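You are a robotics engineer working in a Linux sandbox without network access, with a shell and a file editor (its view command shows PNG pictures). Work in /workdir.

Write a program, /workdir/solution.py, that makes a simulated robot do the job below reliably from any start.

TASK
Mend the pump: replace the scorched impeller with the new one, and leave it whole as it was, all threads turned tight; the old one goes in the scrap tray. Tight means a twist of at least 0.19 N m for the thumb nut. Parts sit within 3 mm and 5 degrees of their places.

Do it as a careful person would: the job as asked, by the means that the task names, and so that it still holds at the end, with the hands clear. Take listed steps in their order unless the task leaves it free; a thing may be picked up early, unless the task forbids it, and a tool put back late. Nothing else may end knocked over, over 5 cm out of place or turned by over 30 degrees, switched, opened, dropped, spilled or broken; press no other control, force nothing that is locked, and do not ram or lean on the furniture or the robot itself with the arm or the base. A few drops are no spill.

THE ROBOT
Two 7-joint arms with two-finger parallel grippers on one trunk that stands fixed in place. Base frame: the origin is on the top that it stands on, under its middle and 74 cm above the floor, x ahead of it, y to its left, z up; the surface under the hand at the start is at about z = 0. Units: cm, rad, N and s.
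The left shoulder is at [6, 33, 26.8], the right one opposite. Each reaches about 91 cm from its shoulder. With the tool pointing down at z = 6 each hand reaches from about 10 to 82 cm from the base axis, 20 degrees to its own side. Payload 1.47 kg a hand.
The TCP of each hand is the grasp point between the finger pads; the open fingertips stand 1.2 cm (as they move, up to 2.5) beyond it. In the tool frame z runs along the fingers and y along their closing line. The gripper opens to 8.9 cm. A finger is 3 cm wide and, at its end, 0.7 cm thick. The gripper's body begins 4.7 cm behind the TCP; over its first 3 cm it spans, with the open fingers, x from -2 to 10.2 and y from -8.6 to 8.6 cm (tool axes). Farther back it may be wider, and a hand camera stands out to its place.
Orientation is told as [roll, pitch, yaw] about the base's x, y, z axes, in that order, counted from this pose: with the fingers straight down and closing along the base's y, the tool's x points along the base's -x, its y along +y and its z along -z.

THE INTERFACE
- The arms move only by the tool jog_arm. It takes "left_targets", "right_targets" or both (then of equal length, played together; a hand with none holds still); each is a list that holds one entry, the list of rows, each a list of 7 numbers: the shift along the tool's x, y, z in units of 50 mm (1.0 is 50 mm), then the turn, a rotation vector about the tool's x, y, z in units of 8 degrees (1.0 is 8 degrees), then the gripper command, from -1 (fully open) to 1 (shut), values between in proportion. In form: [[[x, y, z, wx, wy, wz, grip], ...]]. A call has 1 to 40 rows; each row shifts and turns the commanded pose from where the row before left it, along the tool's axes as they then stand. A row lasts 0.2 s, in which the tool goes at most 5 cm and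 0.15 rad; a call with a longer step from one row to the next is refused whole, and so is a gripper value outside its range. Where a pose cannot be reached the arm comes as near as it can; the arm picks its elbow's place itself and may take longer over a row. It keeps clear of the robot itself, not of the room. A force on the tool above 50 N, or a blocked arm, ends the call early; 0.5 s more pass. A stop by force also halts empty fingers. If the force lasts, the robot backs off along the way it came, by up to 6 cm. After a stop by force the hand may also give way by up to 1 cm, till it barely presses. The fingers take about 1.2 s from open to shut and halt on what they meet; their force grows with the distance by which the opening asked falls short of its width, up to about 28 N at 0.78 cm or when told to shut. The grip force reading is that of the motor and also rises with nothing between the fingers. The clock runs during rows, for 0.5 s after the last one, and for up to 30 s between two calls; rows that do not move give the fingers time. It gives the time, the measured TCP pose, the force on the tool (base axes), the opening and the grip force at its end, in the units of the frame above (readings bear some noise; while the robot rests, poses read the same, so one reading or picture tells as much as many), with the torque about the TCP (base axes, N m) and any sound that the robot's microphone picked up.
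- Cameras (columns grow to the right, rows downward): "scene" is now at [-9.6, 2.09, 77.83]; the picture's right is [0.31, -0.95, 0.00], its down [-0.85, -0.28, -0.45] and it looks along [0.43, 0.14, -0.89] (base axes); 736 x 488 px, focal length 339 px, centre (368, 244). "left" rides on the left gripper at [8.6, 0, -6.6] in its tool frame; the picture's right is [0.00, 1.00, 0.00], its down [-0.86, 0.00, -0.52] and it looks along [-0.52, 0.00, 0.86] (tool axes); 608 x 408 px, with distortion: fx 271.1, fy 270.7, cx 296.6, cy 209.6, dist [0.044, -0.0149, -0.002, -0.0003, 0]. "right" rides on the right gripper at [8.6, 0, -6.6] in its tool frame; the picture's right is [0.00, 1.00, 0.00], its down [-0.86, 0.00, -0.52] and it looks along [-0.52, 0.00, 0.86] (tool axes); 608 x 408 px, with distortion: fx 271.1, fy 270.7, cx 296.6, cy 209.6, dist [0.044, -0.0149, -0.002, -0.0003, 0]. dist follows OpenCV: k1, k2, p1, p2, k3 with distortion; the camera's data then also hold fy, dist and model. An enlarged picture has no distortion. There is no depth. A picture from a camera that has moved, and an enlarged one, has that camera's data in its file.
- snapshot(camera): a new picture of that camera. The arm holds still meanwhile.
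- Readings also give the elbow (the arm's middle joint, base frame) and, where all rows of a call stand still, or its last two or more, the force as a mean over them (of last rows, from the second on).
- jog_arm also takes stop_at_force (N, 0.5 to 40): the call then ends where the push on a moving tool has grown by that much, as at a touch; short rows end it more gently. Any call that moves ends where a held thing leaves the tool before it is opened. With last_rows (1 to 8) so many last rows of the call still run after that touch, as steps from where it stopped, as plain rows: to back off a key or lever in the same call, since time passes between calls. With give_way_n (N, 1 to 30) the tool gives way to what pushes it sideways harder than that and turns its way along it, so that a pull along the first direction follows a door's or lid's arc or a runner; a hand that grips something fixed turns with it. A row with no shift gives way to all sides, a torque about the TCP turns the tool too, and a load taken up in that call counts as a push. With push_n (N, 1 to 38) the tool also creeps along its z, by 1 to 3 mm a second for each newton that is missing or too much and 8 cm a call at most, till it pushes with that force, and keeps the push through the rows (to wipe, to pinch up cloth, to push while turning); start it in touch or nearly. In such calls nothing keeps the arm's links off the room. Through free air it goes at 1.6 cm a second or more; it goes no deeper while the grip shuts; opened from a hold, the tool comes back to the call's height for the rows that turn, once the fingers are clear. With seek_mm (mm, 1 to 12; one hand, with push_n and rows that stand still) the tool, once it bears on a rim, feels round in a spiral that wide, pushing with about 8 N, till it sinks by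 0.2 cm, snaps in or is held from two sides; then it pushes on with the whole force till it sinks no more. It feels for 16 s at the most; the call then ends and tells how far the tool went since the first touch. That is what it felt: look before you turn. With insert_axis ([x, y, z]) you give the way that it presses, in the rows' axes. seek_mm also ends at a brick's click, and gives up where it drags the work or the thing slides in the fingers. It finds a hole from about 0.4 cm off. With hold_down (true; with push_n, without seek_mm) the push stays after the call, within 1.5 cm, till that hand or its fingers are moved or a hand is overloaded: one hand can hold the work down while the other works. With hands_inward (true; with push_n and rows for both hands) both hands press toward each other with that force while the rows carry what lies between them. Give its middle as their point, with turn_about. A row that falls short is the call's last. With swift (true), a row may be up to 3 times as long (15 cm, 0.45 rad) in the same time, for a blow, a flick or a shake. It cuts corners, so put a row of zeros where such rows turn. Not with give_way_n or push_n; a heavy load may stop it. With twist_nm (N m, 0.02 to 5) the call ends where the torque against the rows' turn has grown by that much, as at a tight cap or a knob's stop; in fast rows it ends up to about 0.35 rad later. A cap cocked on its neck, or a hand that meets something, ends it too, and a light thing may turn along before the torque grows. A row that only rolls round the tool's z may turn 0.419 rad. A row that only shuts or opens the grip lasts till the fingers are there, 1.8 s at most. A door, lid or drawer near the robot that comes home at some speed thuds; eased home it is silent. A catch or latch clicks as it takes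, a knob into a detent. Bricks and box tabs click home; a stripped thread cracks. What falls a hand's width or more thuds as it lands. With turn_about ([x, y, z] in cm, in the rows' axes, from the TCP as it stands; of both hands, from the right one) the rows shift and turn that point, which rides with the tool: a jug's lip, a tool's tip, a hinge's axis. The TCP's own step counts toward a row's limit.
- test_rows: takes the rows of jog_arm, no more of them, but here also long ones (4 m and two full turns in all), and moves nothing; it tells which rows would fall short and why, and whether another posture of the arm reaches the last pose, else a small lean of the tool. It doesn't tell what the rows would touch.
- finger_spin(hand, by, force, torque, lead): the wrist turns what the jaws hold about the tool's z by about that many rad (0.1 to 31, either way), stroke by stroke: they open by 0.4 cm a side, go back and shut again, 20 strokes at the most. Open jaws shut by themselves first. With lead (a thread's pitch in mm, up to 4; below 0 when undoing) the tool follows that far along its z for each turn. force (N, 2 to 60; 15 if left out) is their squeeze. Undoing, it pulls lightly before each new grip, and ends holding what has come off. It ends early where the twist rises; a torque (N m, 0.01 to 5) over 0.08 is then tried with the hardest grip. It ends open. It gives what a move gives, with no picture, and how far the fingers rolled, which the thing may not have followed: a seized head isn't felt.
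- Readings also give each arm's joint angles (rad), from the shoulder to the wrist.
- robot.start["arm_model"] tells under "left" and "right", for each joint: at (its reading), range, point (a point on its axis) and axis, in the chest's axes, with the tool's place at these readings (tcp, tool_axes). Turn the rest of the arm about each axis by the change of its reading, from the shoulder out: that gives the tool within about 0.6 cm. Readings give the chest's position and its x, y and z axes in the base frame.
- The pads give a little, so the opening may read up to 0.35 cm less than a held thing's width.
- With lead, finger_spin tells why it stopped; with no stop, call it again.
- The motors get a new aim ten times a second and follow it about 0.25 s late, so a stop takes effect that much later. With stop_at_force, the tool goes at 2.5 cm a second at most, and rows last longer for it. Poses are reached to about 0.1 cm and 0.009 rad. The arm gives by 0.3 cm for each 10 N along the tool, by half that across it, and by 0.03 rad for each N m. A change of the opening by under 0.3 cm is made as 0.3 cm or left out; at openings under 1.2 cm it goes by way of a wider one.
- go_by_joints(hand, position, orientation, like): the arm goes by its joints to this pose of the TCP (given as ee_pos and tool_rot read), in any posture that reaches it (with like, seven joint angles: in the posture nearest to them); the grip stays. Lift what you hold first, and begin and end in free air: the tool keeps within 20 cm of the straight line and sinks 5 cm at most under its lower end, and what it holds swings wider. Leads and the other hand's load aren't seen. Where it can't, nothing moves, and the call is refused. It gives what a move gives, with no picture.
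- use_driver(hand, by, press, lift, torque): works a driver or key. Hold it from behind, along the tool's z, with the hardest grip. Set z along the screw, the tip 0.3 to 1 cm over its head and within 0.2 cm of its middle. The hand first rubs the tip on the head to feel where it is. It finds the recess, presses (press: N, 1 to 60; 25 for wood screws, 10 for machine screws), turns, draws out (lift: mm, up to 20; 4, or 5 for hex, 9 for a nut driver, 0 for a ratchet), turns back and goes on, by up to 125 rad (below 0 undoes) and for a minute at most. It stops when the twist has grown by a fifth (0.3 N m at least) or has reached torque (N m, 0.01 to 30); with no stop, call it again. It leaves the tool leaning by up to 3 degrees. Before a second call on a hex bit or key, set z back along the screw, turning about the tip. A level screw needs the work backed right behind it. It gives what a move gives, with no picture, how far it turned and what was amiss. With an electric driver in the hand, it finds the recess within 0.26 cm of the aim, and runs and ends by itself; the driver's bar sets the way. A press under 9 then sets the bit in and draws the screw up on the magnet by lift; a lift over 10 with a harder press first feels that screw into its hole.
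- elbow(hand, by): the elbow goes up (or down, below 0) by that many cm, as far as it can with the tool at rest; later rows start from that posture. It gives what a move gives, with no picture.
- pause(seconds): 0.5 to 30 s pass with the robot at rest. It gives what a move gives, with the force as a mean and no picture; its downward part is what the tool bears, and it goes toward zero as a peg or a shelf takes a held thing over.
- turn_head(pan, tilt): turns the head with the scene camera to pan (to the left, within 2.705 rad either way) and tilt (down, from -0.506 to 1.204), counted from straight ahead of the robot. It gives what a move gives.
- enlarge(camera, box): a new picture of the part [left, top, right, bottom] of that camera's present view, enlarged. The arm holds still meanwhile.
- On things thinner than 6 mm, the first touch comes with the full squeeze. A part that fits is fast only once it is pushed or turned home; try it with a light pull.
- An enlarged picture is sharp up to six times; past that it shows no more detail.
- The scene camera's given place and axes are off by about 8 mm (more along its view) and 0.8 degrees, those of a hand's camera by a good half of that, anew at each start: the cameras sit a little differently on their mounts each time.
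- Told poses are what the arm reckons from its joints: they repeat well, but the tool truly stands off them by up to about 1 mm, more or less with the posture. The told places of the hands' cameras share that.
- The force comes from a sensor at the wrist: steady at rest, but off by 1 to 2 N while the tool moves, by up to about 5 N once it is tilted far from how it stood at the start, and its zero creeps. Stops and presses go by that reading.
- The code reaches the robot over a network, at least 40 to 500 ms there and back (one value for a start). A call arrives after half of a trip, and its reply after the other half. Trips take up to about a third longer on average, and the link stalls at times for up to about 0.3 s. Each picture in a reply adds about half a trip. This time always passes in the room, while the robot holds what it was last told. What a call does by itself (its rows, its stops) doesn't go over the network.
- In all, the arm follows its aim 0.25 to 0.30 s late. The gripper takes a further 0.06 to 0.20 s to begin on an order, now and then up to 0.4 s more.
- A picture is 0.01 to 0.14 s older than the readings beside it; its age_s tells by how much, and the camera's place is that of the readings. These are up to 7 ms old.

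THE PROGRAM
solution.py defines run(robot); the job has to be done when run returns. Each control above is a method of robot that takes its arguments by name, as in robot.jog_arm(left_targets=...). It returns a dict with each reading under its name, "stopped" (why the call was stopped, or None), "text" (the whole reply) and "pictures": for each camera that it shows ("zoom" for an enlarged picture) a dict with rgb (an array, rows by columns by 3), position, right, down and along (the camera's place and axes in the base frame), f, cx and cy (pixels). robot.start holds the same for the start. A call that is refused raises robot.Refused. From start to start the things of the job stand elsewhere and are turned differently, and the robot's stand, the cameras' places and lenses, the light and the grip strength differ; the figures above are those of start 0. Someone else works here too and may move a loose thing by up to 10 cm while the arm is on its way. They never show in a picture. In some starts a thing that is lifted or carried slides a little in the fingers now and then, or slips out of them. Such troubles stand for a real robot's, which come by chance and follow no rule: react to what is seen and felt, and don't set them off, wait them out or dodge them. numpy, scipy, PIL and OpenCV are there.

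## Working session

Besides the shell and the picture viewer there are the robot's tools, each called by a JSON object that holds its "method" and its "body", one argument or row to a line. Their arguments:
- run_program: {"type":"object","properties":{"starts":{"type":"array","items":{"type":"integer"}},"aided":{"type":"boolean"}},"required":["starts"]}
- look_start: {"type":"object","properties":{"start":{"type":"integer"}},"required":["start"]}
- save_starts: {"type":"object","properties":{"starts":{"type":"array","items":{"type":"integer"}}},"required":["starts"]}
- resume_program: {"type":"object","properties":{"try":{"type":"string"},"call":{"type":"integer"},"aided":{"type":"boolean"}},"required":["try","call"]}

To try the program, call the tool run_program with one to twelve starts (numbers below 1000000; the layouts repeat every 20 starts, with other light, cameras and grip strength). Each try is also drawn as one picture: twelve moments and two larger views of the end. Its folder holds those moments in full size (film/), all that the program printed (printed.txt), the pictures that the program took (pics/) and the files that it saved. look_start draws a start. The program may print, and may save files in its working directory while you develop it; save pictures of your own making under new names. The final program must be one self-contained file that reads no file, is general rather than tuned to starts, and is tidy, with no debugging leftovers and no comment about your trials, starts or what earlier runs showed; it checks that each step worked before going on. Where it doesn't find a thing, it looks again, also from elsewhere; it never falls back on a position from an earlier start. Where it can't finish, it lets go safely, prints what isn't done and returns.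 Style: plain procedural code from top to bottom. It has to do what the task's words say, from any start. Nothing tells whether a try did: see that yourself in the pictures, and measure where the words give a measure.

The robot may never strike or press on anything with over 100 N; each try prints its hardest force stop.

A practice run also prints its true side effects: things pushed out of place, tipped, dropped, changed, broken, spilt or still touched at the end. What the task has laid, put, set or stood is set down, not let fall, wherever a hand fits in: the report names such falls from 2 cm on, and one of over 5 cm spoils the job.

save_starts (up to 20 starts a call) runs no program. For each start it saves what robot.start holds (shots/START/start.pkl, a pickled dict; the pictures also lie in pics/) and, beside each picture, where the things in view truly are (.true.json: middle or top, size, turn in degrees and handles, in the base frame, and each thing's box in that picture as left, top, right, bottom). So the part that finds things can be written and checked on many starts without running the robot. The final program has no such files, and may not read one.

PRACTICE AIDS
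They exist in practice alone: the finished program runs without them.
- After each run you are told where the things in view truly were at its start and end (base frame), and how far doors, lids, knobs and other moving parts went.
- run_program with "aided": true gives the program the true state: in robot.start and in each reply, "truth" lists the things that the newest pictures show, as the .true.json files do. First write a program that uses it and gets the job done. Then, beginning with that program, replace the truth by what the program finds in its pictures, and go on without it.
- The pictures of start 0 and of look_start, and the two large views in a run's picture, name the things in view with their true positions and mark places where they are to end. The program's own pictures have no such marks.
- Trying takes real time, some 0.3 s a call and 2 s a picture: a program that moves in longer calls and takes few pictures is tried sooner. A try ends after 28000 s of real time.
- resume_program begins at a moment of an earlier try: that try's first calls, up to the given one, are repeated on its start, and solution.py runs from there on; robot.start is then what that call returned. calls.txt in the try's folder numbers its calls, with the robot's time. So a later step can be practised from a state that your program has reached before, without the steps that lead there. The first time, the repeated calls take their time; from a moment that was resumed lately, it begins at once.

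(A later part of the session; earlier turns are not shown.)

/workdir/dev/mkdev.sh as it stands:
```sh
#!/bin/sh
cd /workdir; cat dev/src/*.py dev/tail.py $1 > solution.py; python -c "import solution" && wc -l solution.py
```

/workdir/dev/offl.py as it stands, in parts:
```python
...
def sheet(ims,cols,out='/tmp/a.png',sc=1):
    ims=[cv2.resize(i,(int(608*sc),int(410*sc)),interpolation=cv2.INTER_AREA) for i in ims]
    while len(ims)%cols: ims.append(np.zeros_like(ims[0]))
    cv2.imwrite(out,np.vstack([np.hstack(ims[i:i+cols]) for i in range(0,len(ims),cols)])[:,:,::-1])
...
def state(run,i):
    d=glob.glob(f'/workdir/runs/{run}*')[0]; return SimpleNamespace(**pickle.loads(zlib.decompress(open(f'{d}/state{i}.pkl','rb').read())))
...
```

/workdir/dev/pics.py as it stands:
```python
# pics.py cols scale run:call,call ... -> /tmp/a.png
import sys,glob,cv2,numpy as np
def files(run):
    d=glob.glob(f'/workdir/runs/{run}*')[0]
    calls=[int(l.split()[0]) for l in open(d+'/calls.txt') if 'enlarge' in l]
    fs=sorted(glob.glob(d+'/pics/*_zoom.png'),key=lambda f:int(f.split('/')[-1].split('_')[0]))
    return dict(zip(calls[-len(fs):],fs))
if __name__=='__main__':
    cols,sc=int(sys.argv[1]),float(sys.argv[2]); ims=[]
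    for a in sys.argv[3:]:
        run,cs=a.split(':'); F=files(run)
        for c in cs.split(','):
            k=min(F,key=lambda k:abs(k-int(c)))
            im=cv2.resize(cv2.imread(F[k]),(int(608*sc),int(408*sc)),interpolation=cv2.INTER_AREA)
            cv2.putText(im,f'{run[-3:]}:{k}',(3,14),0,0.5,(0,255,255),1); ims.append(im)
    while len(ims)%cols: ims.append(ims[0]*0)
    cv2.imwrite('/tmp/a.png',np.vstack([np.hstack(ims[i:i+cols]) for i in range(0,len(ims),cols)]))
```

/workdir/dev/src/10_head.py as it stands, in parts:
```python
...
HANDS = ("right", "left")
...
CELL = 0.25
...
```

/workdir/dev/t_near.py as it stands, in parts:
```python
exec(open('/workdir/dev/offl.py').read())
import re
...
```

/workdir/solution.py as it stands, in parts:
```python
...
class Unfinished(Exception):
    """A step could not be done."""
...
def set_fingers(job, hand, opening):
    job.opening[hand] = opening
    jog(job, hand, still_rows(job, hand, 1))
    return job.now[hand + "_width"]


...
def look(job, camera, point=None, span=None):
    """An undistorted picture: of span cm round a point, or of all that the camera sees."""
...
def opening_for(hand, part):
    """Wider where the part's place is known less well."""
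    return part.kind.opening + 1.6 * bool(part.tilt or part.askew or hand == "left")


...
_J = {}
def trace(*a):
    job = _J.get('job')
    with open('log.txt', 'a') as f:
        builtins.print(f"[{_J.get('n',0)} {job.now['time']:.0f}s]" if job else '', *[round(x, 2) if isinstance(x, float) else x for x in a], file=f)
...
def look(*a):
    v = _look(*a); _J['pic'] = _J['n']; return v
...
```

{"method": "run_program", "body": {
  "starts": [400,401,403,404,405,406,408,409,410,411]
}}

```text
start 400: the program ran to its end; ended at 478 s after 299 calls; force stops 0; side effects: none; picture: runs/040_start400/film.png
truly, at the start (base frame, cm): new impeller middle [24.5, 10.9, 1.8], turned -118.0 degrees; pump cover middle [19.6, 2.6, 11.4], turned -90.0 degrees; thumb nut middle [23.7, 3.0, 11.3], turned -90.0 degrees; thumb nut middle [16.3, 7.7, 11.3], turned -90.0 degrees; thumb nut middle [15.5, -1.3, 11.3], turned -90.0 degrees; scrap top [25.6, 27.5, 0.4], turned -99.0 degrees; pump leaflet middle [51.0, 6.3, 13.3], turned -81.0 degrees; scrap tray middle [25.6, 27.5, 1.3], turned -99.0 degrees; copper elbow middle [36.5, 50.0, 1.4], turned 130.0 degrees; masking tape middle [56.0, 42.0, 1.3], turned -65.0 degrees
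truly, at the end (base frame, cm): new impeller middle [36.1, 6.4, 2.2], turned -110.0 degrees; thrust bush middle [18.5, 3.0, 10.8], turned -90.0 degrees; pump cover middle [21.4, 13.8, 2.5], turned -16.0 degrees; thumb nut middle [31.2, -19.2, 1.7], turned -68.0 degrees; thumb nut middle [31.0, -11.7, 1.7], turned -13.0 degrees; thumb nut middle [24.9, -15.2, 1.7], turned 6.0 degrees; scorched impeller middle [18.5, 3.0, 8.4], turned -90.0 degrees; scrap top [25.6, 27.5, 0.4], turned -99.0 degrees; tool box lid middle [55.4, -46.0, 16.7], turned to -0.0 degrees (shut 0.0, open 105.0); tool box middle [55.5, -46.0, 6.2], turned -88.0 degrees; chiller plate middle [25.5, -51.4, 1.5], turned 0.0 degrees
truly, parts that move: tool box lid turns from 0 (shut) to 105 (open) degrees: -0 at the start, -0 to -0 on the way, -0 at the end
The second thumb nut has slipped out of the hand.
The cover has slipped out of the hand.
Stopped: there is no room to set the cover down. Not done: take off the cover; take off the thrust bush; lay the old impeller in the scrap tray; fit the new imp

start 401: the program ran to its end; ended at 1524 s after 920 calls; force stops 0; side effects: none; picture: runs/040_start401/film.png
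truly, at the start (base frame, cm): new impeller middle [15.2, 11.1, 1.8], turned 125.0 degrees; pump cover middle [24.6, 7.6, 11.4], turned -90.0 degrees; thumb nut middle [28.7, 8.0, 11.3], turned -90.0 degrees; thumb nut middle [21.3, 12.7, 11.3], turned -90.0 degrees; thumb nut middle [20.5, 3.7, 11.3], turned -90.0 degrees; scrap top [32.5, 25.7, 0.4], turned 125.0 degrees; copper elbow middle [41.5, 55.0, 1.4], turned 130.0 degrees; pump leaflet middle [62.5, 5.7, 13.3], turned -89.0 degrees; masking tape middle [61.0, 47.0, 1.3], turned -65.0 degrees; scrap tray middle [32.5, 25.7, 1.3], turned 125.0 degrees
truly, at the end (base frame, cm): pump cover middle [24.6, 7.5, 11.4], turned -90.0 degrees; thumb nut middle [28.7, 8.0, 11.3], turned -10.0 degrees; thumb nut middle [21.3, 12.7, 11.3], turned -32.0 degrees; thumb nut middle [20.5, 3.7, 11.3], turned 9.0 degrees; scorched impeller middle [32.4, 26.5, 2.2], turned -89.0 degrees; scrap top [32.4, 25.7, 0.4], turned 125.0 degrees; tool box lid middle [60.4, -41.0, 16.7], turned to -0.0 degrees (shut 0.0, open 105.0); tool box middle [60.5, -41.0, 6.2], turned -88.0 degrees; chiller plate middle [30.5, -46.4, 1.5], turned 0.0 degrees; chiller plate middle [30.5, -54.6, 1.5], turned 0.0 degrees
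truly, parts that move: tool box lid turns from 0 (shut) to 105 (open) degrees: -0 at the start, -0 to -0 on the way, -0 at the end
The third thumb nut has slipped out of the hand.
The cover has slipped out of the hand.
The cover has slipped out of the hand.
The thrust bush has slipped out of the hand.
The thrust bush has slipped out of the hand.
The old impeller has slipped out of the hand.
The new impeller has slipped out of the hand.
The new impeller has slipped out of the hand.
The new impeller has slipped out of the hand.
The second thumb nut has slipped out of the hand.
The pump is mended and the old impeller lies in the scrap tray.

start 403: the program ran to its end; ended at 1211 s after 619 calls; force stops 0; side effects: wp cover was dropped, not set down; wp nut1 was dropped, not set down; wp nut3 was dropped, not set down; picture: runs/040_start403/film.png
truly, at the start (base frame, cm): new impeller middle [12.8, -3.8, 1.8], turned -109.0 degrees; thrust bush middle [28.5, 8.0, 10.8], turned -90.0 degrees; pump cover middle [29.6, 7.6, 11.4], turned -90.0 degrees; thumb nut middle [33.7, 8.0, 11.3], turned -90.0 degrees; thumb nut middle [26.3, 12.7, 11.3], turned -90.0 degrees; thumb nut middle [25.5, 3.7, 11.3], turned -90.0 degrees; scorched impeller middle [28.5, 8.0, 8.4], turned -90.0 degrees; scrap top [20.7, 33.6, 0.4], turned -105.0 degrees; pump leaflet middle [54.4, 4.0, 13.3], turned -95.0 degrees; copper elbow middle [46.5, 55.0, 1.4], turned 130.0 degrees
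truly, at the end (base frame, cm): pump cover middle [29.6, 7.5, 11.4], turned -90.0 degrees; thumb nut middle [40.6, 1.9, 1.1], turned 127.0 degrees; thumb nut middle [26.3, 12.7, 11.3], turned -168.0 degrees; thumb nut middle [25.5, 3.7, 11.3], turned 168.0 degrees; scorched impeller middle [21.2, 33.7, 2.2], turned -163.0 degrees; scrap top [20.7, 33.6, 0.4], turned -105.0 degrees; tool box lid middle [65.4, -41.0, 16.7], turned to -0.0 degrees (shut 0.0, open 105.0); chiller plate middle [35.5, -46.4, 1.5], turned 0.0 degrees; tool box middle [65.5, -41.0, 6.2], turned -88.0 degrees; chiller plate middle [35.5, -54.6, 1.5], turned 0.0 degrees
truly, parts that move: tool box lid turns from 0 (shut) to 105 (open) degrees: -0 at the start, -0 to -0 on the way, -0 at the end
The thrust bush has slipped out of the hand.
The thrust bush has slipped out of the hand.
The cover has slipped out of the hand.
The cover has slipped out of the hand.
The second thumb nut has slipped out of the hand.
The third thumb nut has slipped out of the hand.
Stopped: no hand can get at the third thumb nut. Not done: run the third thumb nut down; tighten the first thumb nut; tighten the second thumb nut; tighten the

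start 404: the program ran to its end; ended at 1394 s after 917 calls; force stops 0; side effects: none; picture: runs/040_start404/film.png
truly, at the start (base frame, cm): new impeller middle [23.8, 3.8, 1.8], turned 110.0 degrees; pump cover middle [24.6, 22.6, 11.4], turned -90.0 degrees; thumb nut middle [28.7, 23.0, 11.3], turned -90.0 degrees; thumb nut middle [21.3, 27.7, 11.3], turned -90.0 degrees; thumb nut middle [20.5, 18.7, 11.3], turned -90.0 degrees; pump leaflet middle [48.8, 25.9, 13.3], turned -84.0 degrees; copper elbow middle [41.5, 70.0, 1.4], turned 130.0 degrees; scrap tray middle [22.1, 46.8, 1.3], turned -115.0 degrees; tool box lid middle [60.4, -26.0, 16.7], turned to -0.0 degrees (shut 0.0, open 105.0); masking tape middle [61.0, 62.0, 1.3], turned -65.0 degrees
truly, at the end (base frame, cm): new impeller middle [51.8, 5.7, 2.3], turned 40.0 degrees; thrust bush middle [23.4, 3.6, 0.5], turned -171.0 degrees; pump cover middle [30.0, -21.3, 2.4], turned -104.0 degrees; thumb nut middle [17.6, -2.4, 1.7], turned 170.0 degrees; thumb nut middle [15.9, 5.5, 1.7], turned -111.0 degrees; thumb nut middle [31.8, -1.0, 1.7], turned -28.0 degrees; scorched impeller middle [20.9, 46.3, 2.2], turned 130.0 degrees; tool box lid middle [60.4, -26.0, 16.7], turned to -0.0 degrees (shut 0.0, open 105.0); chiller plate middle [30.5, -31.4, 1.5], turned 0.0 degrees; chiller plate middle [30.5, -39.6, 1.5], turned 0.0 degrees; tool box middle [60.5, -26.0, 6.2], turned -88.0 degrees; plate rest middle [30.5, -43.7, 0.6], turned -90.0 degrees
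truly, parts that move: tool box lid turns from 0 (shut) to 105 (open) degrees: -0 at the start, -0 to -0 on the way, -0 at the end
The first thumb nut has slipped out of the hand.
The cover has slipped out of the hand.
The cover has slipped out of the hand.
The thrust bush has slipped out of the hand.
The new impeller has slipped out of the hand.
The thrust bush has slipped out of the hand.
The old impeller has slipped out of the hand.
The old impeller has slipped out of the hand.
The new impeller has slipped out of the hand.
Stopped: the new impeller was not found. Not done: fit the new impeller; fit the thrust bush; fit the cover; run the first thumb nut down; run the second thumb

start 405: the program ran to its end; ended at 2020 s after 1257 calls; force stops 0; side effects: wp worn was dropped, not set down; wp cover was dropped, not set down; picture: runs/040_start405/film.png
truly, at the start (base frame, cm): new impeller middle [35.5, -6.3, 1.8], turned -60.0 degrees; pump cover middle [24.6, 22.6, 11.4], turned -90.0 degrees; thumb nut middle [28.7, 23.0, 11.3], turned -90.0 degrees; thumb nut middle [21.3, 27.7, 11.3], turned -90.0 degrees; thumb nut middle [20.5, 18.7, 11.3], turned -90.0 degrees; pump leaflet middle [55.1, 20.0, 13.3], turned -104.0 degrees; scrap tray middle [21.6, 48.6, 1.3], turned -108.0 degrees; tool box lid middle [60.4, -26.0, 16.7], turned to -0.0 degrees (shut 0.0, open 105.0); copper elbow middle [41.5, 70.0, 1.4], turned 130.0 degrees
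truly, at the end (base frame, cm): pump cover middle [24.6, 22.5, 11.4], turned -90.0 degrees; thumb nut middle [28.7, 23.0, 11.3], turned 106.0 degrees; thumb nut middle [21.3, 27.7, 11.3], turned -177.0 degrees; thumb nut middle [20.5, 18.7, 11.3], turned 122.0 degrees; scorched impeller middle [21.4, 48.2, 2.2], turned 105.0 degrees; tool box lid middle [60.4, -26.0, 16.7], turned to -0.0 degrees (shut 0.0, open 105.0); chiller plate middle [30.5, -31.4, 1.5], turned 0.0 degrees; chiller plate middle [30.5, -39.6, 1.5], turned 0.0 degrees; tool box middle [60.5, -26.0, 6.2], turned -88.0 degrees; plate rest middle [30.5, -43.7, 0.6], turned -90.0 degrees
truly, parts that move: tool box lid turns from 0 (shut) to 105 (open) degrees: -0 at the start, -0 to -0 on the way, -0 at the end
The first thumb nut has slipped out of the hand.
The second thumb nut has slipped out of the hand.
The second thumb nut has slipped out of the hand.
The cover has slipped out of the hand.
The old impeller has slipped out of the hand.
The old impeller has slipped out of the hand.
The new impeller has slipped out of the hand.
The new impeller has slipped out of the hand.
The thrust bush has slipped out of the hand.
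The thrust bush has slipped out of the hand.
The cover has slipped out of the hand.
The first thumb nut has slipped out of the hand.
The pump is mended and the old impeller lies in the scrap tray.

start 406: the program ran to its end; ended at 1142 s after 618 calls; force stops 0; side effects: none; picture: runs/040_start406/film.png
truly, at the start (base frame, cm): new impeller middle [16.3, -11.7, 1.8], turned -115.0 degrees; pump cover middle [24.6, 2.5, 11.4], turned -90.0 degrees; thumb nut middle [28.7, 3.0, 11.3], turned -90.0 degrees; thumb nut middle [21.3, 7.7, 11.3], turned -90.0 degrees; thumb nut middle [20.5, -1.3, 11.3], turned -90.0 degrees; scrap top [19.0, 17.6, 0.4], turned -8.0 degrees; pump leaflet middle [55.3, 5.9, 13.3], turned -107.0 degrees; scrap tray middle [19.0, 17.6, 1.3], turned -8.0 degrees; copper elbow middle [41.5, 50.0, 1.4], turned 130.0 degrees
truly, at the end (base frame, cm): new impeller middle [16.3, -11.7, 1.8], turned -115.0 degrees; thrust bush middle [23.5, 3.0, 10.8], turned -90.0 degrees; pump cover middle [42.9, -19.8, 2.4], turned 54.0 degrees; thumb nut middle [34.1, -21.3, 1.7], turned -85.0 degrees; thumb nut middle [35.0, 18.4, 1.7], turned 76.0 degrees; thumb nut middle [29.2, -15.5, 1.7], turned -40.0 degrees; scorched impeller middle [23.5, 3.0, 8.4], turned -90.0 degrees; scrap top [19.0, 17.6, 0.4], turned -8.0 degrees; tool box lid middle [60.4, -46.0, 16.7], turned to -0.0 degrees (shut 0.0, open 105.0); tool box middle [60.5, -46.0, 6.2], turned -88.0 degrees; chiller plate middle [30.5, -51.4, 1.5], turned 0.0 degrees
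truly, parts that move: tool box lid turns from 0 (shut) to 105 (open) degrees: -0 at the start, -0 to -0 on the way, -0 at the end
The first thumb nut has slipped out of the hand.
The first thumb nut has slipped out of the hand.
The first thumb nut has slipped out of the hand.
The first thumb nut has slipped out of the hand.
The cover has slipped out of the hand.
Stopped: there is no room to set the cover down. Not done: take off the cover; take off the thrust bush; lay the old impeller in the scrap tray; fit the new imp

start 408: the program ran to its end; ended at 752 s after 372 calls; force stops 0; side effects: none; picture: runs/040_start408/film.png
truly, at the start (base frame, cm): new impeller middle [22.1, -0.4, 1.8], turned 117.0 degrees; pump cover middle [24.6, 12.5, 11.4], turned -90.0 degrees; thumb nut middle [28.7, 13.0, 11.3], turned -90.0 degrees; thumb nut middle [21.3, 17.7, 11.3], turned -90.0 degrees; thumb nut middle [20.5, 8.7, 11.3], turned -90.0 degrees; scrap top [28.7, 29.5, 0.4], turned -159.0 degrees; pump leaflet middle [52.9, 16.9, 13.3], turned -104.0 degrees; copper elbow middle [41.5, 60.0, 1.4], turned 130.0 degrees; scrap tray middle [28.7, 29.5, 1.3], turned -159.0 degrees; masking tape middle [61.0, 52.0, 1.3], turned -65.0 degrees
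truly, at the end (base frame, cm): new impeller middle [18.9, -5.3, 1.8], turned 161.0 degrees; thrust bush middle [23.5, 13.0, 10.8], turned -91.0 degrees; pump cover middle [32.7, -5.3, 2.2], turned 50.0 degrees; thumb nut middle [22.5, -8.7, 1.7], turned 134.0 degrees; thumb nut middle [33.1, -14.7, 1.2], turned -42.0 degrees; thumb nut middle [15.4, -6.3, 1.7], turned 159.0 degrees; scorched impeller middle [23.5, 13.0, 8.4], turned -90.0 degrees; scrap top [28.7, 29.5, 0.4], turned -159.0 degrees; tool box lid middle [60.4, -36.0, 16.7], turned to -0.0 degrees (shut 0.0, open 105.0); tool box middle [60.5, -36.0, 6.2], turned -88.0 degrees; chiller plate middle [30.5, -41.4, 1.5], turned 0.0 degrees; chiller plate middle [30.5, -49.6, 1.5], turned 0.0 degrees; plate rest middle [30.5, -53.7, 0.6], turned -90.0 degrees
truly, parts that move: tool box lid turns from 0 (shut) to 105 (open) degrees: -0 at the start, -0 to -0 on the way, -0 at the end
The second thumb nut has slipped out of the hand.
The third thumb nut has slipped out of the hand.
The cover has slipped out of the hand.
Stopped: no hand can get at the cover. Not done: take off the cover; take off the thrust bush; lay the old impeller in the scrap tray; fit the new impeller; fit

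start 409: the program ran to its end; ended at 651 s after 387 calls; force stops 0; side effects: none; picture: runs/040_start409/film.png
truly, at the start (base frame, cm): new impeller middle [36.7, -4.7, 1.8], turned 89.0 degrees; thrust bush middle [28.5, 8.0, 10.8], turned -90.0 degrees; pump cover middle [29.6, 7.5, 11.4], turned -90.0 degrees; thumb nut middle [33.7, 8.0, 11.3], turned -90.0 degrees; thumb nut middle [26.3, 12.7, 11.3], turned -90.0 degrees; thumb nut middle [25.5, 3.7, 11.3], turned -90.0 degrees; scorched impeller middle [28.5, 8.0, 8.4], turned -90.0 degrees; scrap top [33.3, 43.9, 0.4], turned -96.0 degrees; scrap tray middle [33.3, 43.9, 1.3], turned -96.0 degrees; pump leaflet middle [54.1, 12.3, 13.3], turned -91.0 degrees; copper elbow middle [46.5, 55.0, 1.4], turned 130.0 degrees; masking tape middle [66.0, 47.0, 1.3], turned -65.0 degrees
truly, at the end (base frame, cm): new impeller middle [42.4, -0.3, 1.8], turned 82.0 degrees; thrust bush middle [28.5, 8.0, 10.8], turned -90.0 degrees; pump cover middle [38.3, -6.6, 2.4], turned -101.0 degrees; thumb nut middle [22.9, -11.4, 1.7], turned -67.0 degrees; thumb nut middle [16.4, -7.0, 1.7], turned 169.0 degrees; thumb nut middle [30.4, -11.2, 1.7], turned 57.0 degrees; scorched impeller middle [28.5, 8.0, 8.4], turned -90.0 degrees; scrap top [33.3, 43.9, 0.4], turned -96.0 degrees; tool box lid middle [65.4, -41.0, 16.7], turned to -0.0 degrees (shut 0.0, open 105.0); chiller plate middle [35.5, -46.4, 1.5], turned 0.0 degrees; tool box middle [65.5, -41.0, 6.2], turned -88.0 degrees; chiller plate middle [35.5, -54.6, 1.5], turned 0.0 degrees
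truly, parts that move: tool box lid turns from 0 (shut) to 105 (open) degrees: -0 at the start, -0 to -0 on the way, -0 at the end
The first thumb nut has slipped out of the hand.
The second thumb nut has slipped out of the hand.
The cover has slipped out of the hand.
Stopped: no hand can get at the cover. Not done: take off the cover; take off the thrust bush; lay the old impeller in the scrap tray; fit the new impeller; fit

start 410: the program ran to its end; ended at 713 s after 482 calls; force stops 0; side effects: none; picture: runs/040_start410/film.png
truly, at the start (base frame, cm): new impeller middle [21.2, 1.6, 1.8], turned -164.0 degrees; pump cover middle [24.6, 12.5, 11.4], turned -90.0 degrees; thumb nut middle [28.7, 13.0, 11.3], turned -90.0 degrees; thumb nut middle [21.3, 17.7, 11.3], turned -90.0 degrees; thumb nut middle [20.5, 8.7, 11.3], turned -90.0 degrees; scrap top [25.1, 47.3, 0.4], turned -125.0 degrees; pump leaflet middle [49.1, 11.1, 13.3], turned -101.0 degrees; scrap tray middle [25.1, 47.3, 1.3], turned -125.0 degrees; copper elbow middle [41.5, 60.0, 1.4], turned 130.0 degrees
truly, at the end (base frame, cm): 
truly, parts that move: tool box lid turns from 0 (shut) to 105 (open) degrees: -0 at the start, -0 to -0 on the way, -0 at the end
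The cover has slipped out of the hand.
The cover has slipped out of the hand.
The thrust bush has slipped out of the hand.
Stopped: the thrust bush could not be picked up. Not done: take off the thrust bush; lay the old impeller in the scrap tray; fit the new impeller; fit the thrus

start 411: the program ran to its end; ended at 606 s after 346 calls; force stops 0; side effects: none; picture: runs/040_start411/film.png
truly, at the start (base frame, cm): new impeller middle [33.7, 2.8, 1.8], turned 134.0 degrees; pump cover middle [19.6, 7.6, 11.4], turned -90.0 degrees; thumb nut middle [23.7, 8.0, 11.3], turned -90.0 degrees; thumb nut middle [16.3, 12.7, 11.3], turned -90.0 degrees; thumb nut middle [15.5, 3.7, 11.3], turned -90.0 degrees; scrap top [29.7, 38.4, 0.4], turned -88.0 degrees; pump leaflet middle [51.9, 12.0, 13.3], turned -91.0 degrees; scrap tray middle [29.7, 38.4, 1.3], turned -88.0 degrees; copper elbow middle [36.5, 55.0, 1.4], turned 130.0 degrees; masking tape middle [56.0, 47.0, 1.3], turned -65.0 degrees
truly, at the end (base frame, cm): new impeller middle [33.7, 2.8, 1.8], turned 134.0 degrees; thrust bush middle [18.5, 8.0, 10.8], turned -90.0 degrees; pump cover middle [19.6, 7.6, 11.4], turned -90.0 degrees; thumb nut middle [29.3, -16.8, 1.2], turned 19.0 degrees; thumb nut middle [24.5, -10.4, 1.7], turned -44.0 degrees; thumb nut middle [30.8, -6.3, 1.7], turned 135.0 degrees; scrap top [29.7, 38.4, 0.4], turned -88.0 degrees; tool box lid middle [55.4, -41.0, 16.7], turned to -0.0 degrees (shut 0.0, open 105.0); tool box middle [55.5, -41.0, 6.2], turned -88.0 degrees; chiller plate middle [25.5, -46.4, 1.5], turned 0.0 degrees
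truly, parts that move: tool box lid turns from 0 (shut) to 105 (open) degrees: -0 at the start, -0 to -0 on the way, -0 at the end
The third thumb nut has slipped out of the hand.
Stopped: there is no room to set the third thumb nut down. Not done: take off the third thumb nut; take off the cover; take off the thrust bush; lay the old imp
```

```bash
cd /workdir; for s in 411 400 406; do echo "#### $s"; dev/L 040_start$s 150 | tail -n 26; done
```

```text
#### 411
[250 428s] set down third nut -1.78 0.19
[256 433s] sight third nut [ 30.27 -14.85 -0. 0. ] 0.44 0.49
[256 433s] sight third nut down [ 29.74 -16.06 -0. 0. ] 0.53 0.92
[256 433s] shape 0.81 (90, 105, array([ 30.08, -16.47, 0. ]))
[260 444s] approach right 105 -25 90 4.41
[263 450s] grip third nut None 2.48
[270 466s] set down third nut -0.18 1.27
[278 479s] sight third nut [ 29.74 -22.83 0. -0. ] 0.54 0.99
[278 479s] sight third nut down [ 29.87 -23.14 -0. -0. ] 0.52 0.97
[278 479s] shape 0.92 (90, 305, array([ 29.65, -23.05, 0. ]))
[282 486s] approach right 305 0 90 4.15
[285 492s] grip third nut None 2.45
[297 514s] set down third nut -1.79 0.22
[303 519s] sight third nut [13.06 -7.89 -0. -0. ] 0.58 0.81
[303 519s] sight third nut down [12.98 -7.7 -0. 0. ] 0.53 0.81
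[303 519s] shape 0.89 (90, 135, array([12.97, -7.83, 0. ]))
[307 532s] approach right 135 -25 90 2.47
[310 538s] grip third nut None 2.48
[317 553s] set down third nut -0.02 1.31
[325 567s] sight third nut [ 33.31 -27.04 -0. -0. ] 0.52 1.0
[325 567s] sight third nut down [ 33.15 -27.38 -0. -0. ] 0.48 0.97
[325 567s] shape 0.91 (90, 280, array([ 33.22, -27.22, 0. ]))
[329 574s] approach right 280 -25 90 3.45
[332 579s] grip third nut None 2.48
[335 582s] PRINT Stopped: there is no room to set the third nut down. Not done: take off the third thumb nut; take off the cover; take off the thrust 
[340 596s] set down third nut -0.9 1.83
#### 400
[189 304s] ===== 3 take off the third nut tests 37
[210 315s] grip third nut None 2.52
[253 413s] set down third nut -0.16 1.94
[256 416s] sight third nut [ 31.26 -19.17 0. 0. ] 0.67 1.0
[256 416s] sight third nut down [ 31.67 -19.99 0. -0. ] 0.21 0.61
[256 416s] shape 0.94 (0, 0, array([ 31.25, -19.18, 0. ]))
[256 416s] ===== 4 take off the cover tests 55
[259 419s] sight cover [18.56 3.06 9. -0.96] 0.67 0.54
[262 425s] grip cover None 2.88
[266 432s] TEXT heard: thud
[266 432s] INJECT cover
[266 432s] SLIP at [ 8.26 16.77 11.07] width 4.04
[266 432s] PRINT The cover has slipped out of the hand.
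[272 436s] sight cover [ 8.41 16.32 0. 156.93] 0.19 0.18
[272 436s] overturned cover [ 3.78 17.04 3.16 31.74 -133.91 15.2 ] 0.49
[272 436s] raised cover [ 3.8 18.25 3.18 -0. 4.55 -19.04] 0.64
[277 446s] sight cover [ 3.71 17.81 -0. 83.72] 0.85 0.62
[277 446s] FOUND cover bench [ 3.71 17.81 -0. ] 0
[277 446s] ===== 4 take off the cover tests 59
[281 448s] sight cover [ 3.72 17.81 -0. 83.69] 0.86 0.62
[284 451s] approach right 407.57 0 0 2.47
[285 451s] sight cover [ 3.7 17.84 0. 83.71] 0.76 0.46
[288 457s] grip cover None 2.88
[291 459s] PRINT Stopped: there is no room to set the cover down. Not done: take off the cover; take off the thrust bush; lay the old impeller in the 
[294 463s] TEXT heard: thud
[294 463s] INJECT cover
#### 406
[448 832s] sight first nut down [34.17 18.08 0. 0. ] 0.17 0.81
[448 832s] ===== 2 take off the second nut tests 87
[469 848s] grip second nut None 2.53
[512 951s] set down second nut -0.2 1.9
[515 955s] sight second nut [ 29.18 -15.58 -0. -0. ] 0.71 1.0
[515 955s] sight second nut down [ 30.41 -15.91 0. -0. ] 0.13 0.33
[515 955s] ===== 3 take off the third nut tests 105
[536 972s] grip third nut None 2.48
[579 1076s] set down third nut -0.17 1.93
[582 1079s] sight third nut [ 34.08 -21.36 -0. -0. ] 0.71 1.0
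[582 1079s] sight third nut down [ 33.5 -20.57 -0. -0. ] 0.31 0.9
[582 1079s] ===== 4 take off the cover tests 123
[585 1085s] sight cover [23.52 2.91 9. -0.58] 0.65 0.53
[588 1092s] grip cover None 2.91
[592 1104s] TEXT heard: thud
[592 1104s] INJECT cover
[592 1104s] SLIP at [ 43.85 -21.86 20.7 ] width 4.08
[592 1104s] PRINT The cover has slipped out of the hand.
[598 1108s] sight cover [ 43.62 -20.82 0. 143.45] 0.93 0.74
[598 1108s] FOUND cover bench [ 43.62 -20.82 0. ] 0
[598 1108s] ===== 4 take off the cover tests 126
[602 1111s] sight cover [ 43.62 -20.82 0. 143.46] 0.91 0.64
[605 1115s] approach right 92.94 0 0 1.42
[606 1115s] sight cover [ 43.63 -20.84 0. 143.13] 0.83 0.42
[609 1122s] grip cover None 2.91
[612 1125s] PRINT Stopped: there is no room to set the cover down. Not done: take off the cover; take off the thrust bush; lay the old impeller in the
```

```bash
cd /workdir; for s in 408 409 403; do echo "#### $s"; dev/L 040_start$s 130 | tail -n 22; done
```

```text
#### 408
[338 649s] raised cover [ 30.88 -5.28 3.63 0. -20.63 -24.95] 0.44
[342 660s] sight cover [ 21.98 9.63 -0. 104.85] 0.25 0.51
[342 660s] overturned cover [ 20.99 12.43 4.39 293.31 -52.54 -120.52] 0.34
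[342 660s] raised cover [ 23.1 9.85 1.29 0. -14.32 -1.93] 0.49
[346 673s] sight cover [ 20.86 15.62 0. 125.47] 0.28 0.9
[346 673s] overturned cover [ 23.99 17.62 5.1 167.54 97.53 -105.34] 0.42
[346 673s] raised cover [23.98 15.13 7.56 0. -2.54 7.63] 0.5
[350 685s] sight cover [22.8 12.47 8.29 -9.81] 0.38 0.24
[350 685s] raised cover [ 19.95 10.75 18.17 -0. -30.91 -2.68] 0.61
[357 698s] sight cover [ 26.51 16.52 0. 110.94] 0.24 0.68
[357 698s] overturned cover [ 23.4 14.67 5.05 348.39 -127.79 25.08] 0.42
[357 698s] raised cover [ 27.2 14.1 5.46 0. -22.97 4.63] 0.39
[361 710s] sight cover [19.87 10.3 0. 60.01] 0.2 0.64
[361 710s] overturned cover [ 23.48 9.18 4.46 328.2 4. 172.74] 0.39
[361 710s] raised cover [ 19.37 10.95 2.03 -0. -18.05 21.79] 0.51
[366 724s] sight cover [-11.24 15.97 -0. 90.89] 0.12 0.0
[366 724s] overturned cover [-10.13 14.28 5.08 182.7 0.21 100.25] 1.0
[366 724s] FOUND cover bench [-10.13 14.28 0. ] 100
[366 724s] ===== 4 take off the cover tests 87
[370 734s] sight cover [ -11.25 14.63 0. -144.7 ] 0.18 0.0
[370 734s] overturned cover [-10.07 14.45 5.29 176.07 0.23 100.24] 1.0
[372 752s] PRINT Stopped: no hand can get at the cover. Not done: take off the cover; take off the thrust bush; lay the old impell
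#### 409
[262 441s] sight second nut down [ 29.84 -11.88 0. -0. ] 0.17 0.61
[262 441s] shape 0.94 (0, 0, array([ 30.36, -11.17, 0. ]))
[262 441s] ===== 3 take off the third nut tests 55
[279 453s] grip third nut None 2.55
[362 611s] set down third nut 0.04 2.14
[365 614s] sight third nut [ 22.82 -11.41 0. 0. ] 0.67 1.0
[365 614s] sight third nut down [ 22.1 -11.82 -0. -0. ] 0.24 0.9
[365 614s] shape 0.94 (0, 0, array([ 22.82, -11.42, 0. ]))
[365 614s] ===== 4 take off the cover tests 69
[368 617s] sight cover [28.48 7.95 9. -0.72] 0.74 0.5
[371 623s] grip cover None 2.84
[375 629s] TEXT heard: thud
[375 629s] INJECT cover
[375 629s] SLIP at [38.52 -9.05 34.5 ] width 4.0
[375 629s] PRINT The cover has slipped out of the hand.
[381 634s] sight cover [ 37.65 -7.27 0. -24.03] 0.3 0.68
[381 634s] overturned cover [ 36.49 -6.1 3.7 189.87 -127.24 82.37] 0.45
[381 634s] raised cover [37.33 -6.01 4.64 0. -0.39 -0.13] 0.88
[381 634s] FOUND cover bench [37.33 -6.01 -0.06] 0
[381 634s] ===== 4 take off the cover tests 72
[385 645s] sight cover [ 37.33 -6.04 -0.06 -11.32] 0.89 0.6
[387 651s] PRINT Stopped: no hand can get at the cover. Not done: take off the cover; take off the thrust bush; lay the old impell
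#### 403
[588 1168s] sight third nut down [ 25.76 -17.31 0. -0. ] 0.44 0.79
[591 1175s] grip third nut None 2.55
[594 1181s] TEXT heard: thud
[594 1181s] INJECT third nut
[594 1181s] SLIP at [33.45 1.08 19.8 ] width 3.75
[594 1181s] PRINT The third nut has slipped out of the hand.
[600 1186s] sight third nut [32.53 8.35 9.6 0. ] 0.31 0.0
[604 1191s] sight third nut [34.63 2.18 -0. -0. ] 0.19 0.0
[604 1191s] sight third nut down [34.8 2.36 -0. 0. ] 0.1 0.0
[604 1191s] shape 0.78 None
[609 1195s] sight third nut [23.62 3.64 -0. 0. ] 0.35 0.0
[609 1195s] sight third nut down [23.23 3.3 0. -0. ] 0.55 0.0
[609 1195s] shape 0.78 None
[613 1200s] sight third nut [39.7 1.8 -0. -0. ] 0.69 1.0
[613 1200s] sight third nut down [40.05 1.52 0. -0. ] 0.5 0.89
[613 1200s] shape 0.89 (90, 40, array([39.78, 1.47, 0. ]))
[613 1200s] FOUND third nut bench [39.78 1.47 0. ] 90
[613 1200s] ===== 12 run the third nut down tests 100
[617 1204s] sight third nut [39.89 1.46 0. -0. ] 0.48 0.93
[617 1204s] sight third nut down [40.15 1.27 0. 0. ] 0.38 0.75
[617 1204s] shape 0.88 (90, 40, array([39.79, 1.46, 0. ]))
[619 1211s] PRINT Stopped: no hand can get at the third nut. Not done: run the third thumb nut down; tighten the first thumb nut; 
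```

```bash
cd /workdir; for s in 410; do echo "#### $s"; dev/L 040_start$s 130 | sed -n '/===== 5/,$p' | head -40; done; dev/L 040_start411 130 | sed -n '/===== 3/,$p' | head -32
```

```text
#### 410
[299 515s] ===== 5 take off the thrust bush tests 61
[302 522s] sight thrust bush [23.34 13.13 10.28 0. ] 0.76 0.67
[305 528s] grip thrust bush None 1.79
[309 535s] TEXT heard: thud
[309 535s] INJECT thrust bush
[309 535s] SLIP at [ 9.25 9.44 16.05] width 3.0
[309 535s] PRINT The thrust bush has slipped out of the hand.
[315 540s] sight thrust bush [8.56 8.38 0. 0. ] 0.06 0.0
[315 540s] shape 0.78 None
[320 544s] sight thrust bush [5.06 4.72 0. 0. ] 0.03 0.0
[320 544s] shape 0.78 None
[324 547s] sight thrust bush [18.74 18.43 0. 0. ] 0.46 0.83
[324 547s] shape 0.78 None
[328 550s] sight thrust bush [19.14 5.88 0. -0. ] 0.29 0.67
[328 550s] shape 0.78 None
[332 553s] sight thrust bush [23.96 11.91 8.24 -0. ] 0.68 0.0
[332 553s] shape 0.78 None
[337 558s] sight thrust bush [8.46 3.52 0. 0. ] 0.03 0.0
[337 558s] shape 0.78 None
[341 561s] sight thrust bush [ 8.26 -2.99 0. -0. ] 0.04 0.0
[341 561s] shape 0.78 None
[345 566s] sight thrust bush [32.34 18.73 0. 0. ] 0.0 0.0
[345 566s] shape 0.78 None
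[349 569s] sight thrust bush [23.85 11.83 7.85 -0. ] 0.57 0.0
[349 569s] shape 0.78 None
[356 580s] sight thrust bush [18.46 18.21 0. -0. ] 0.43 0.79
[356 580s] shape 0.78 None
[360 585s] sight thrust bush [ 27.46 -25.83 0. -0. ] 0.9 0.75
[360 585s] FOUND thrust bush bench [ 27.46 -25.83 0. ] 0
[360 585s] ===== 5 take off the thrust bush tests 75
[364 588s] sight thrust bush [ 27.44 -25.85 0. 0. ] 0.88 0.71
[366 593s] approach right 318.46 0 0 0.54
[367 593s] sight thrust bush [ 27.38 -25.71 0. 0. ] 0.92 0.61
[369 595s] TEXT right hand out of reach, approached as far as the arm can: row 1 (row 1: the arm would meet the robot's body; shor
[370 596s] grip thrust bush 6.21 0
[376 601s] sight thrust bush [ 27.48 -25.81 0. -0. ] 0.89 0.74
[378 604s] approach right 318.52 0 0 0.6
[379 604s] sight thrust bush [ 27.4 -25.7 0. 0. ] 0.94 0.58
[381 607s] TEXT right hand out of reach, approached as far as the arm can: row 1 (row 1: the arm would meet the robot's body; shor
[382 608s] grip thrust bush 6.1 0
[163 275s] ===== 3 take off the third nut tests 33
[184 291s] grip third nut None 2.52
[225 380s] TEXT heard: thud
[225 380s] INJECT third nut
[225 380s] SLIP at [ 32. -14. 10.6] width 3.77
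[225 380s] PRINT The third nut has slipped out of the hand.
[231 384s] sight third nut [ 33.59 -13.4 0. 0. ] 0.46 0.74
[231 384s] sight third nut down [ 33.6 -12.72 0. -0. ] 0.5 0.92
[231 384s] shape 0.85 (90, 205, array([ 34.07, -13.03, 0. ]))
[231 384s] FOUND third nut bench [ 34.07 -13.03 0. ] 90
[231 384s] ===== 3 take off the third nut tests 52
[235 386s] sight third nut [ 33.56 -12.66 0. 0. ] 0.42 0.97
[235 386s] sight third nut down [ 33.66 -12.71 0. 0. ] 0.49 1.0
[235 386s] shape 0.92 (90, 200, array([ 34.21, -13.03, 0. ]))
[239 401s] approach right 425 0 90 1.54
[242 406s] grip third nut None 2.79
[250 428s] set down third nut -1.78 0.19
[256 433s] sight third nut [ 30.27 -14.85 -0. 0. ] 0.44 0.49
[256 433s] sight third nut down [ 29.74 -16.06 -0. 0. ] 0.53 0.92
[256 433s] shape 0.81 (90, 105, array([ 30.08, -16.47, 0. ]))
[260 444s] approach right 105 -25 90 4.41
[263 450s] grip third nut None 2.48
[270 466s] set down third nut -0.18 1.27
[278 479s] sight third nut [ 29.74 -22.83 0. -0. ] 0.54 0.99
[278 479s] sight third nut down [ 29.87 -23.14 -0. -0. ] 0.52 0.97
[278 479s] shape 0.92 (90, 305, array([ 29.65, -23.05, 0. ]))
[282 486s] approach right 305 0 90 4.15
[285 492s] grip third nut None 2.45
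[297 514s] set down third nut -1.79 0.22
[303 519s] sight third nut [13.06 -7.89 -0. -0. ] 0.58 0.81
[303 519s] sight third nut down [12.98 -7.7 -0. 0. ] 0.53 0.81
[303 519s] shape 0.89 (90, 135, array([12.97, -7.83, 0. ]))
```

```bash
cd /workdir/dev; cat > /tmp/m.py <<'E'
exec(open('/workdir/dev/offl.py').read())
ims=[]
for a in sys.argv[1:]:
    r,i=a.split(':')
    job = state(r,i)
    im = np.zeros(job.room.shape+(3,),np.uint8)
    im[job.room>0]=(200,180,120); im[(job.room<=0)]=(120,120,120); im[job.headroom<=0]=(40,40,40)
    def c(p): return (int((p[1]+35)/CELL), int((p[0]+10)/CELL))
    for p in job.parts:
        if p.place is not None: cv2.circle(im,c(p.place),int(p.kind.radius/CELL),(255,0,0),1)
    if job.tray.place is not None: cv2.circle(im,c(job.tray.place),22,(255,255,0),1)
    for h in HANDS: cv2.circle(im,c(job.shoulder[h]),5,(0,255,0),-1)
    ims.append(np.ascontiguousarray(im[::-1,::-1])); cv2.putText(ims[-1],a[4:],(3,280),0,0.5,(255,255,255),1)
sheet(ims,3,sc=0.75)
E
python /tmp/m.py 040_start409:4r 040_start403:12r 040_start400:4r 040_start406:4r 040_start411:3r 040_start408:4r; cp /tmp/a.png /tmp/b.png; dev=; python pics.py 3 0.75 040_start408:330,338,370 040_start411:256,278,325
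```

```text
(no output)
```

View /tmp/b.png

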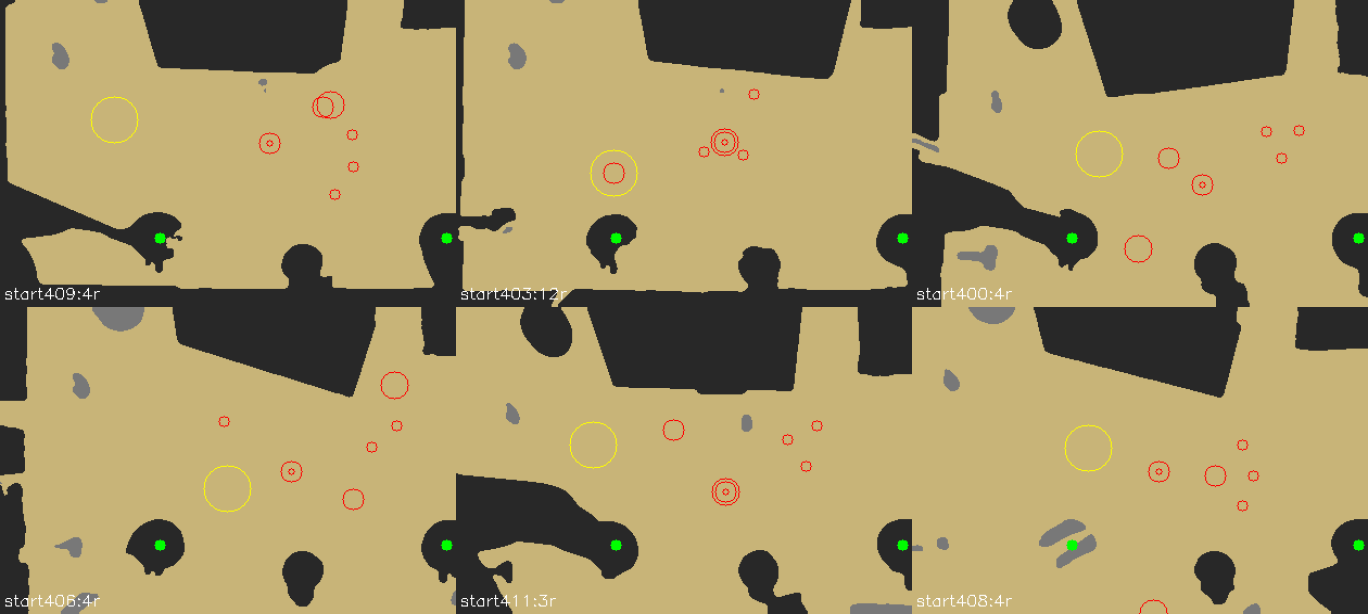

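View /tmp/a.png

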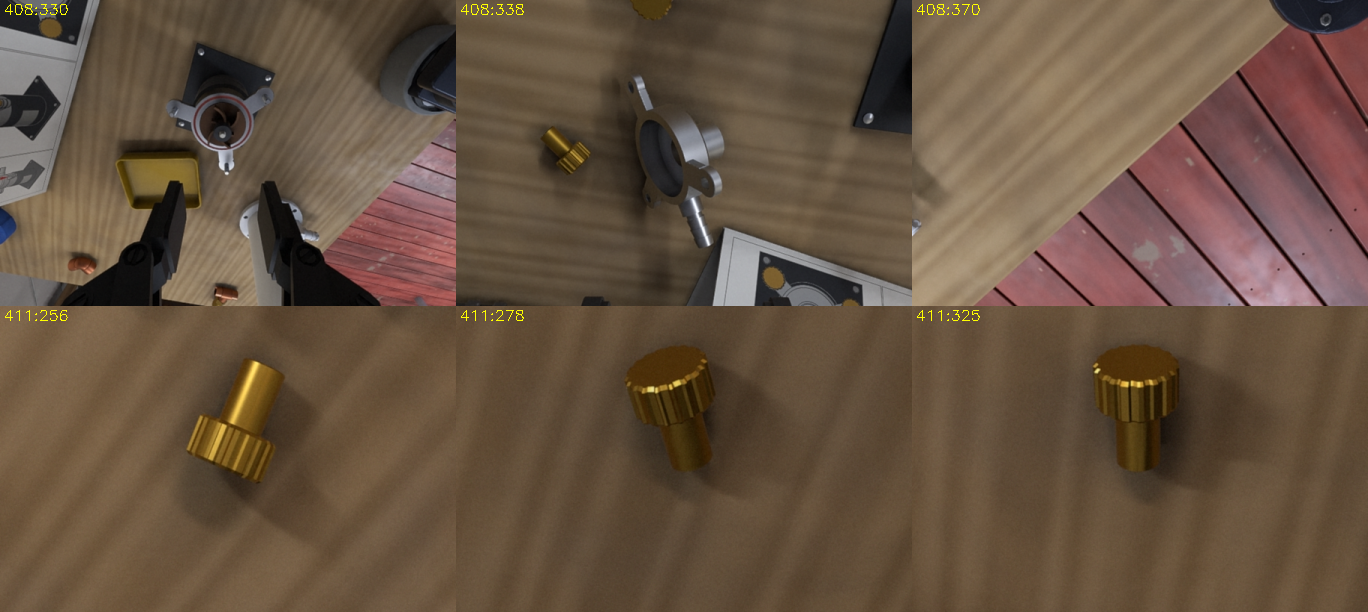

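```bash
cd /workdir; cat dev/resume.sh; dev/resume.sh runs/040_start411 3r 4; cat >> solution.py <<'E'
_lg = let_go
def let_go(job, hand, part):
    if part.tilt:
        p = job.aim[hand][0] + 1.5*job.aim[hand][1][:,2]
        look(job, hand, p, 10); trace('force', job.now[hand+'_wrist_force'], job.now[hand+'_width'])
        job.held = None; set_fingers(job, hand, opening_for(hand, part)); look(job, hand, p, 10)
        _lg(job, hand, part); look(job, hand, p, 10)
        _J['k'] = _J.get('k', 0) + 1
        if _J['k'] > 2: raise Unfinished('enough')
    else: _lg(job, hand, part)
_do = draw_out
def draw_out(job, hand, *a):
    _do(job, hand, *a); look(job, hand, job.aim[hand][0] + 1.5*job.aim[hand][1][:,2], 10)
E
```

```text
#!/bin/sh
# resume.sh rundir step [until]
cd /workdir; python - "$@" <<'P' > /tmp/res.py
import sys,base64,zlib,pickle
b=open(f'/workdir/runs/{sys.argv[1]}/state{sys.argv[2]}.pkl','rb').read()
print(f'RESUME=({sys.argv[2]},{base64.b64encode(b)!r})')
if len(sys.argv)>3: print('UNTIL='+sys.argv[3])
print('resume at call',pickle.loads(zlib.decompress(b))['n'],file=sys.stderr)
P
dev/mkdev.sh /tmp/res.py
1617 solution.pyTraceback (most recent call last):
  File "<stdin>", line 2, in <module>
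FileNotFoundError: [Errno 2] No such file or directory: '/workdir/runs/runs/040_start411/state3r.pkl'
```

```bash
cd /workdir; sed -i "s/print(f'RESUME=({sys.argv\[2\]},/print(f'RESUME=({sys.argv[2].rstrip(\"r\")},/" dev/resume.sh; cat > /tmp/dbg.py <<'E'
_lg = let_go
def let_go(job, hand, part):
    if part.tilt:
        p = job.aim[hand][0] + 1.5*job.aim[hand][1][:,2]
        look(job, hand, p, 10); trace('force', job.now[hand+'_wrist_force'], job.now[hand+'_width'])
        job.held = None; set_fingers(job, hand, opening_for(hand, part)); look(job, hand, p, 10)
        _lg(job, hand, part); look(job, hand, p, 10)
        _J['k'] = _J.get('k', 0) + 1
        if _J['k'] > 2: raise Unfinished('enough')
    else: _lg(job, hand, part)
_do = draw_out
def draw_out(job, hand, *a):
    _do(job, hand, *a); look(job, hand, job.aim[hand][0] + 1.5*job.aim[hand][1][:,2], 10)
E
dev/resume.sh 040_start411 3r 4; cat /tmp/dbg.py >> solution.py; sed -n '229,234p' runs/040_start411/calls.txt
```

```text
1619 solution.py
229 384.1 s jog_arm
230 384.3 s enlarge
231 384.7 s enlarge
232 385.2 s test_rows
233 386.3 s jog_arm
234 386.5 s enlargeresume at call 231
```

{"method": "resume_program", "body": {
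  "try": "040_start411",
  "call": 231
}}

```text
start 411: the program ran to its end; ended at 527 s after 80 calls; force stops 0; side effects: none; picture: runs/041_start411/film.png
truly, at the start (base frame, cm): new impeller middle [33.7, 2.8, 1.8], turned 134.0 degrees; pump cover middle [19.6, 7.6, 11.4], turned -90.0 degrees; thumb nut middle [23.7, 8.0, 11.3], turned -90.0 degrees; thumb nut middle [16.3, 12.7, 11.3], turned -90.0 degrees; thumb nut middle [15.5, 3.7, 11.3], turned -90.0 degrees; scrap top [29.7, 38.4, 0.4], turned -88.0 degrees; pump leaflet middle [51.9, 12.0, 13.3], turned -91.0 degrees; scrap tray middle [29.7, 38.4, 1.3], turned -88.0 degrees; copper elbow middle [36.5, 55.0, 1.4], turned 130.0 degrees; masking tape middle [56.0, 47.0, 1.3], turned -65.0 degrees
truly, at the end (base frame, cm): new impeller middle [33.7, 2.8, 1.8], turned 134.0 degrees; pump cover middle [19.6, 7.6, 11.4], turned -90.0 degrees; thumb nut middle [33.5, -28.5, 1.1], turned 23.0 degrees; thumb nut middle [24.5, -10.4, 1.7], turned -44.0 degrees; thumb nut middle [30.8, -6.3, 1.7], turned 135.0 degrees; scrap top [29.7, 38.4, 0.4], turned -88.0 degrees; tool box lid middle [55.4, -41.0, 16.7], turned to -0.0 degrees (shut 0.0, open 105.0); tool box middle [55.5, -41.0, 6.2], turned -88.0 degrees; chiller plate middle [25.5, -46.4, 1.5], turned 0.0 degrees
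truly, parts that move: tool box lid turns from 0 (shut) to 105 (open) degrees: -0 at the start, -0 to -0 on the way, -0 at the end
Stopped: enough. Not done: take off the third thumb nut.
```

```bash
cd /workdir; dev/L 041 130 | grep -v sight; grep enlarge runs/041*/calls.txt | awk '{printf $1" "}'; ls runs/041*/pics | head -40 | tr '\n' ' '
```

```text
[231 384s] ===== 3 take off the third nut tests 0
[235 386s] shape 0.91 (90, 200, array([ 34.2 , -13.06, 0. ]))
[239 400s] approach right 425 0 90 1.57
[242 406s] grip third nut None 2.79
[251 428s] set down third nut -1.79 0.24
[252 428s] force [-0.4, -0.1, 0.8] 2.79
[261 434s] shape 0.82 (90, 105, array([ 29.45, -16.73, 0. ]))
[265 445s] approach right 105 -25 90 4.48
[268 451s] grip third nut None 2.48
[276 467s] set down third nut -0.19 1.28
[277 467s] force [0.5, 0.5, 1.9] 2.48
[288 482s] shape 0.9 (90, 300, array([ 29.74, -22.97, 0. ]))
[292 490s] approach right 300 -25 90 0.58
[295 495s] grip third nut None 2.48
[303 514s] set down third nut -0.2 1.18
[304 514s] force [0.7, 0.6, 1.2] 2.48
[309 518s] PRINT Stopped: enough. Not done: take off the third nut.
4 6 8 10 12 14 16 17 77 84 156 163 223 230 231 234 235 245 246 252 254 257 260 261 271 272 277 279 282 287 288 298 299 304 306 309 270_zoom.json 270_zoom.png 273_zoom.json 273_zoom.png 274_zoom.json 274_zoom.png 285_zoom.json 285_zoom.png 286_zoom.json 286_zoom.png 293_zoom.json 293_zoom.png 295_zoom.json 295_zoom.png 298_zoom.json 298_zoom.png 301_zoom.json 301_zoom.png 302_zoom.json 302_zoom.png 313_zoom.json 313_zoom.png 314_zoom.json 314_zoom.png 319_zoom.json 319_zoom.png 321_zoom.json 321_zoom.png 324_zoom.json 324_zoom.png 330_zoom.json 330_zoom.png 331_zoom.json 331_zoom.png 341_zoom.json 341_zoom.png 342_zoom.json 342_zoom.png 348_zoom.json 348_zoom.png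 
```

```bash
cd /workdir; python dev/pics.py 4 0.6 041:271,277,279,282,298,304,306,309
```

```text
(no output)
```

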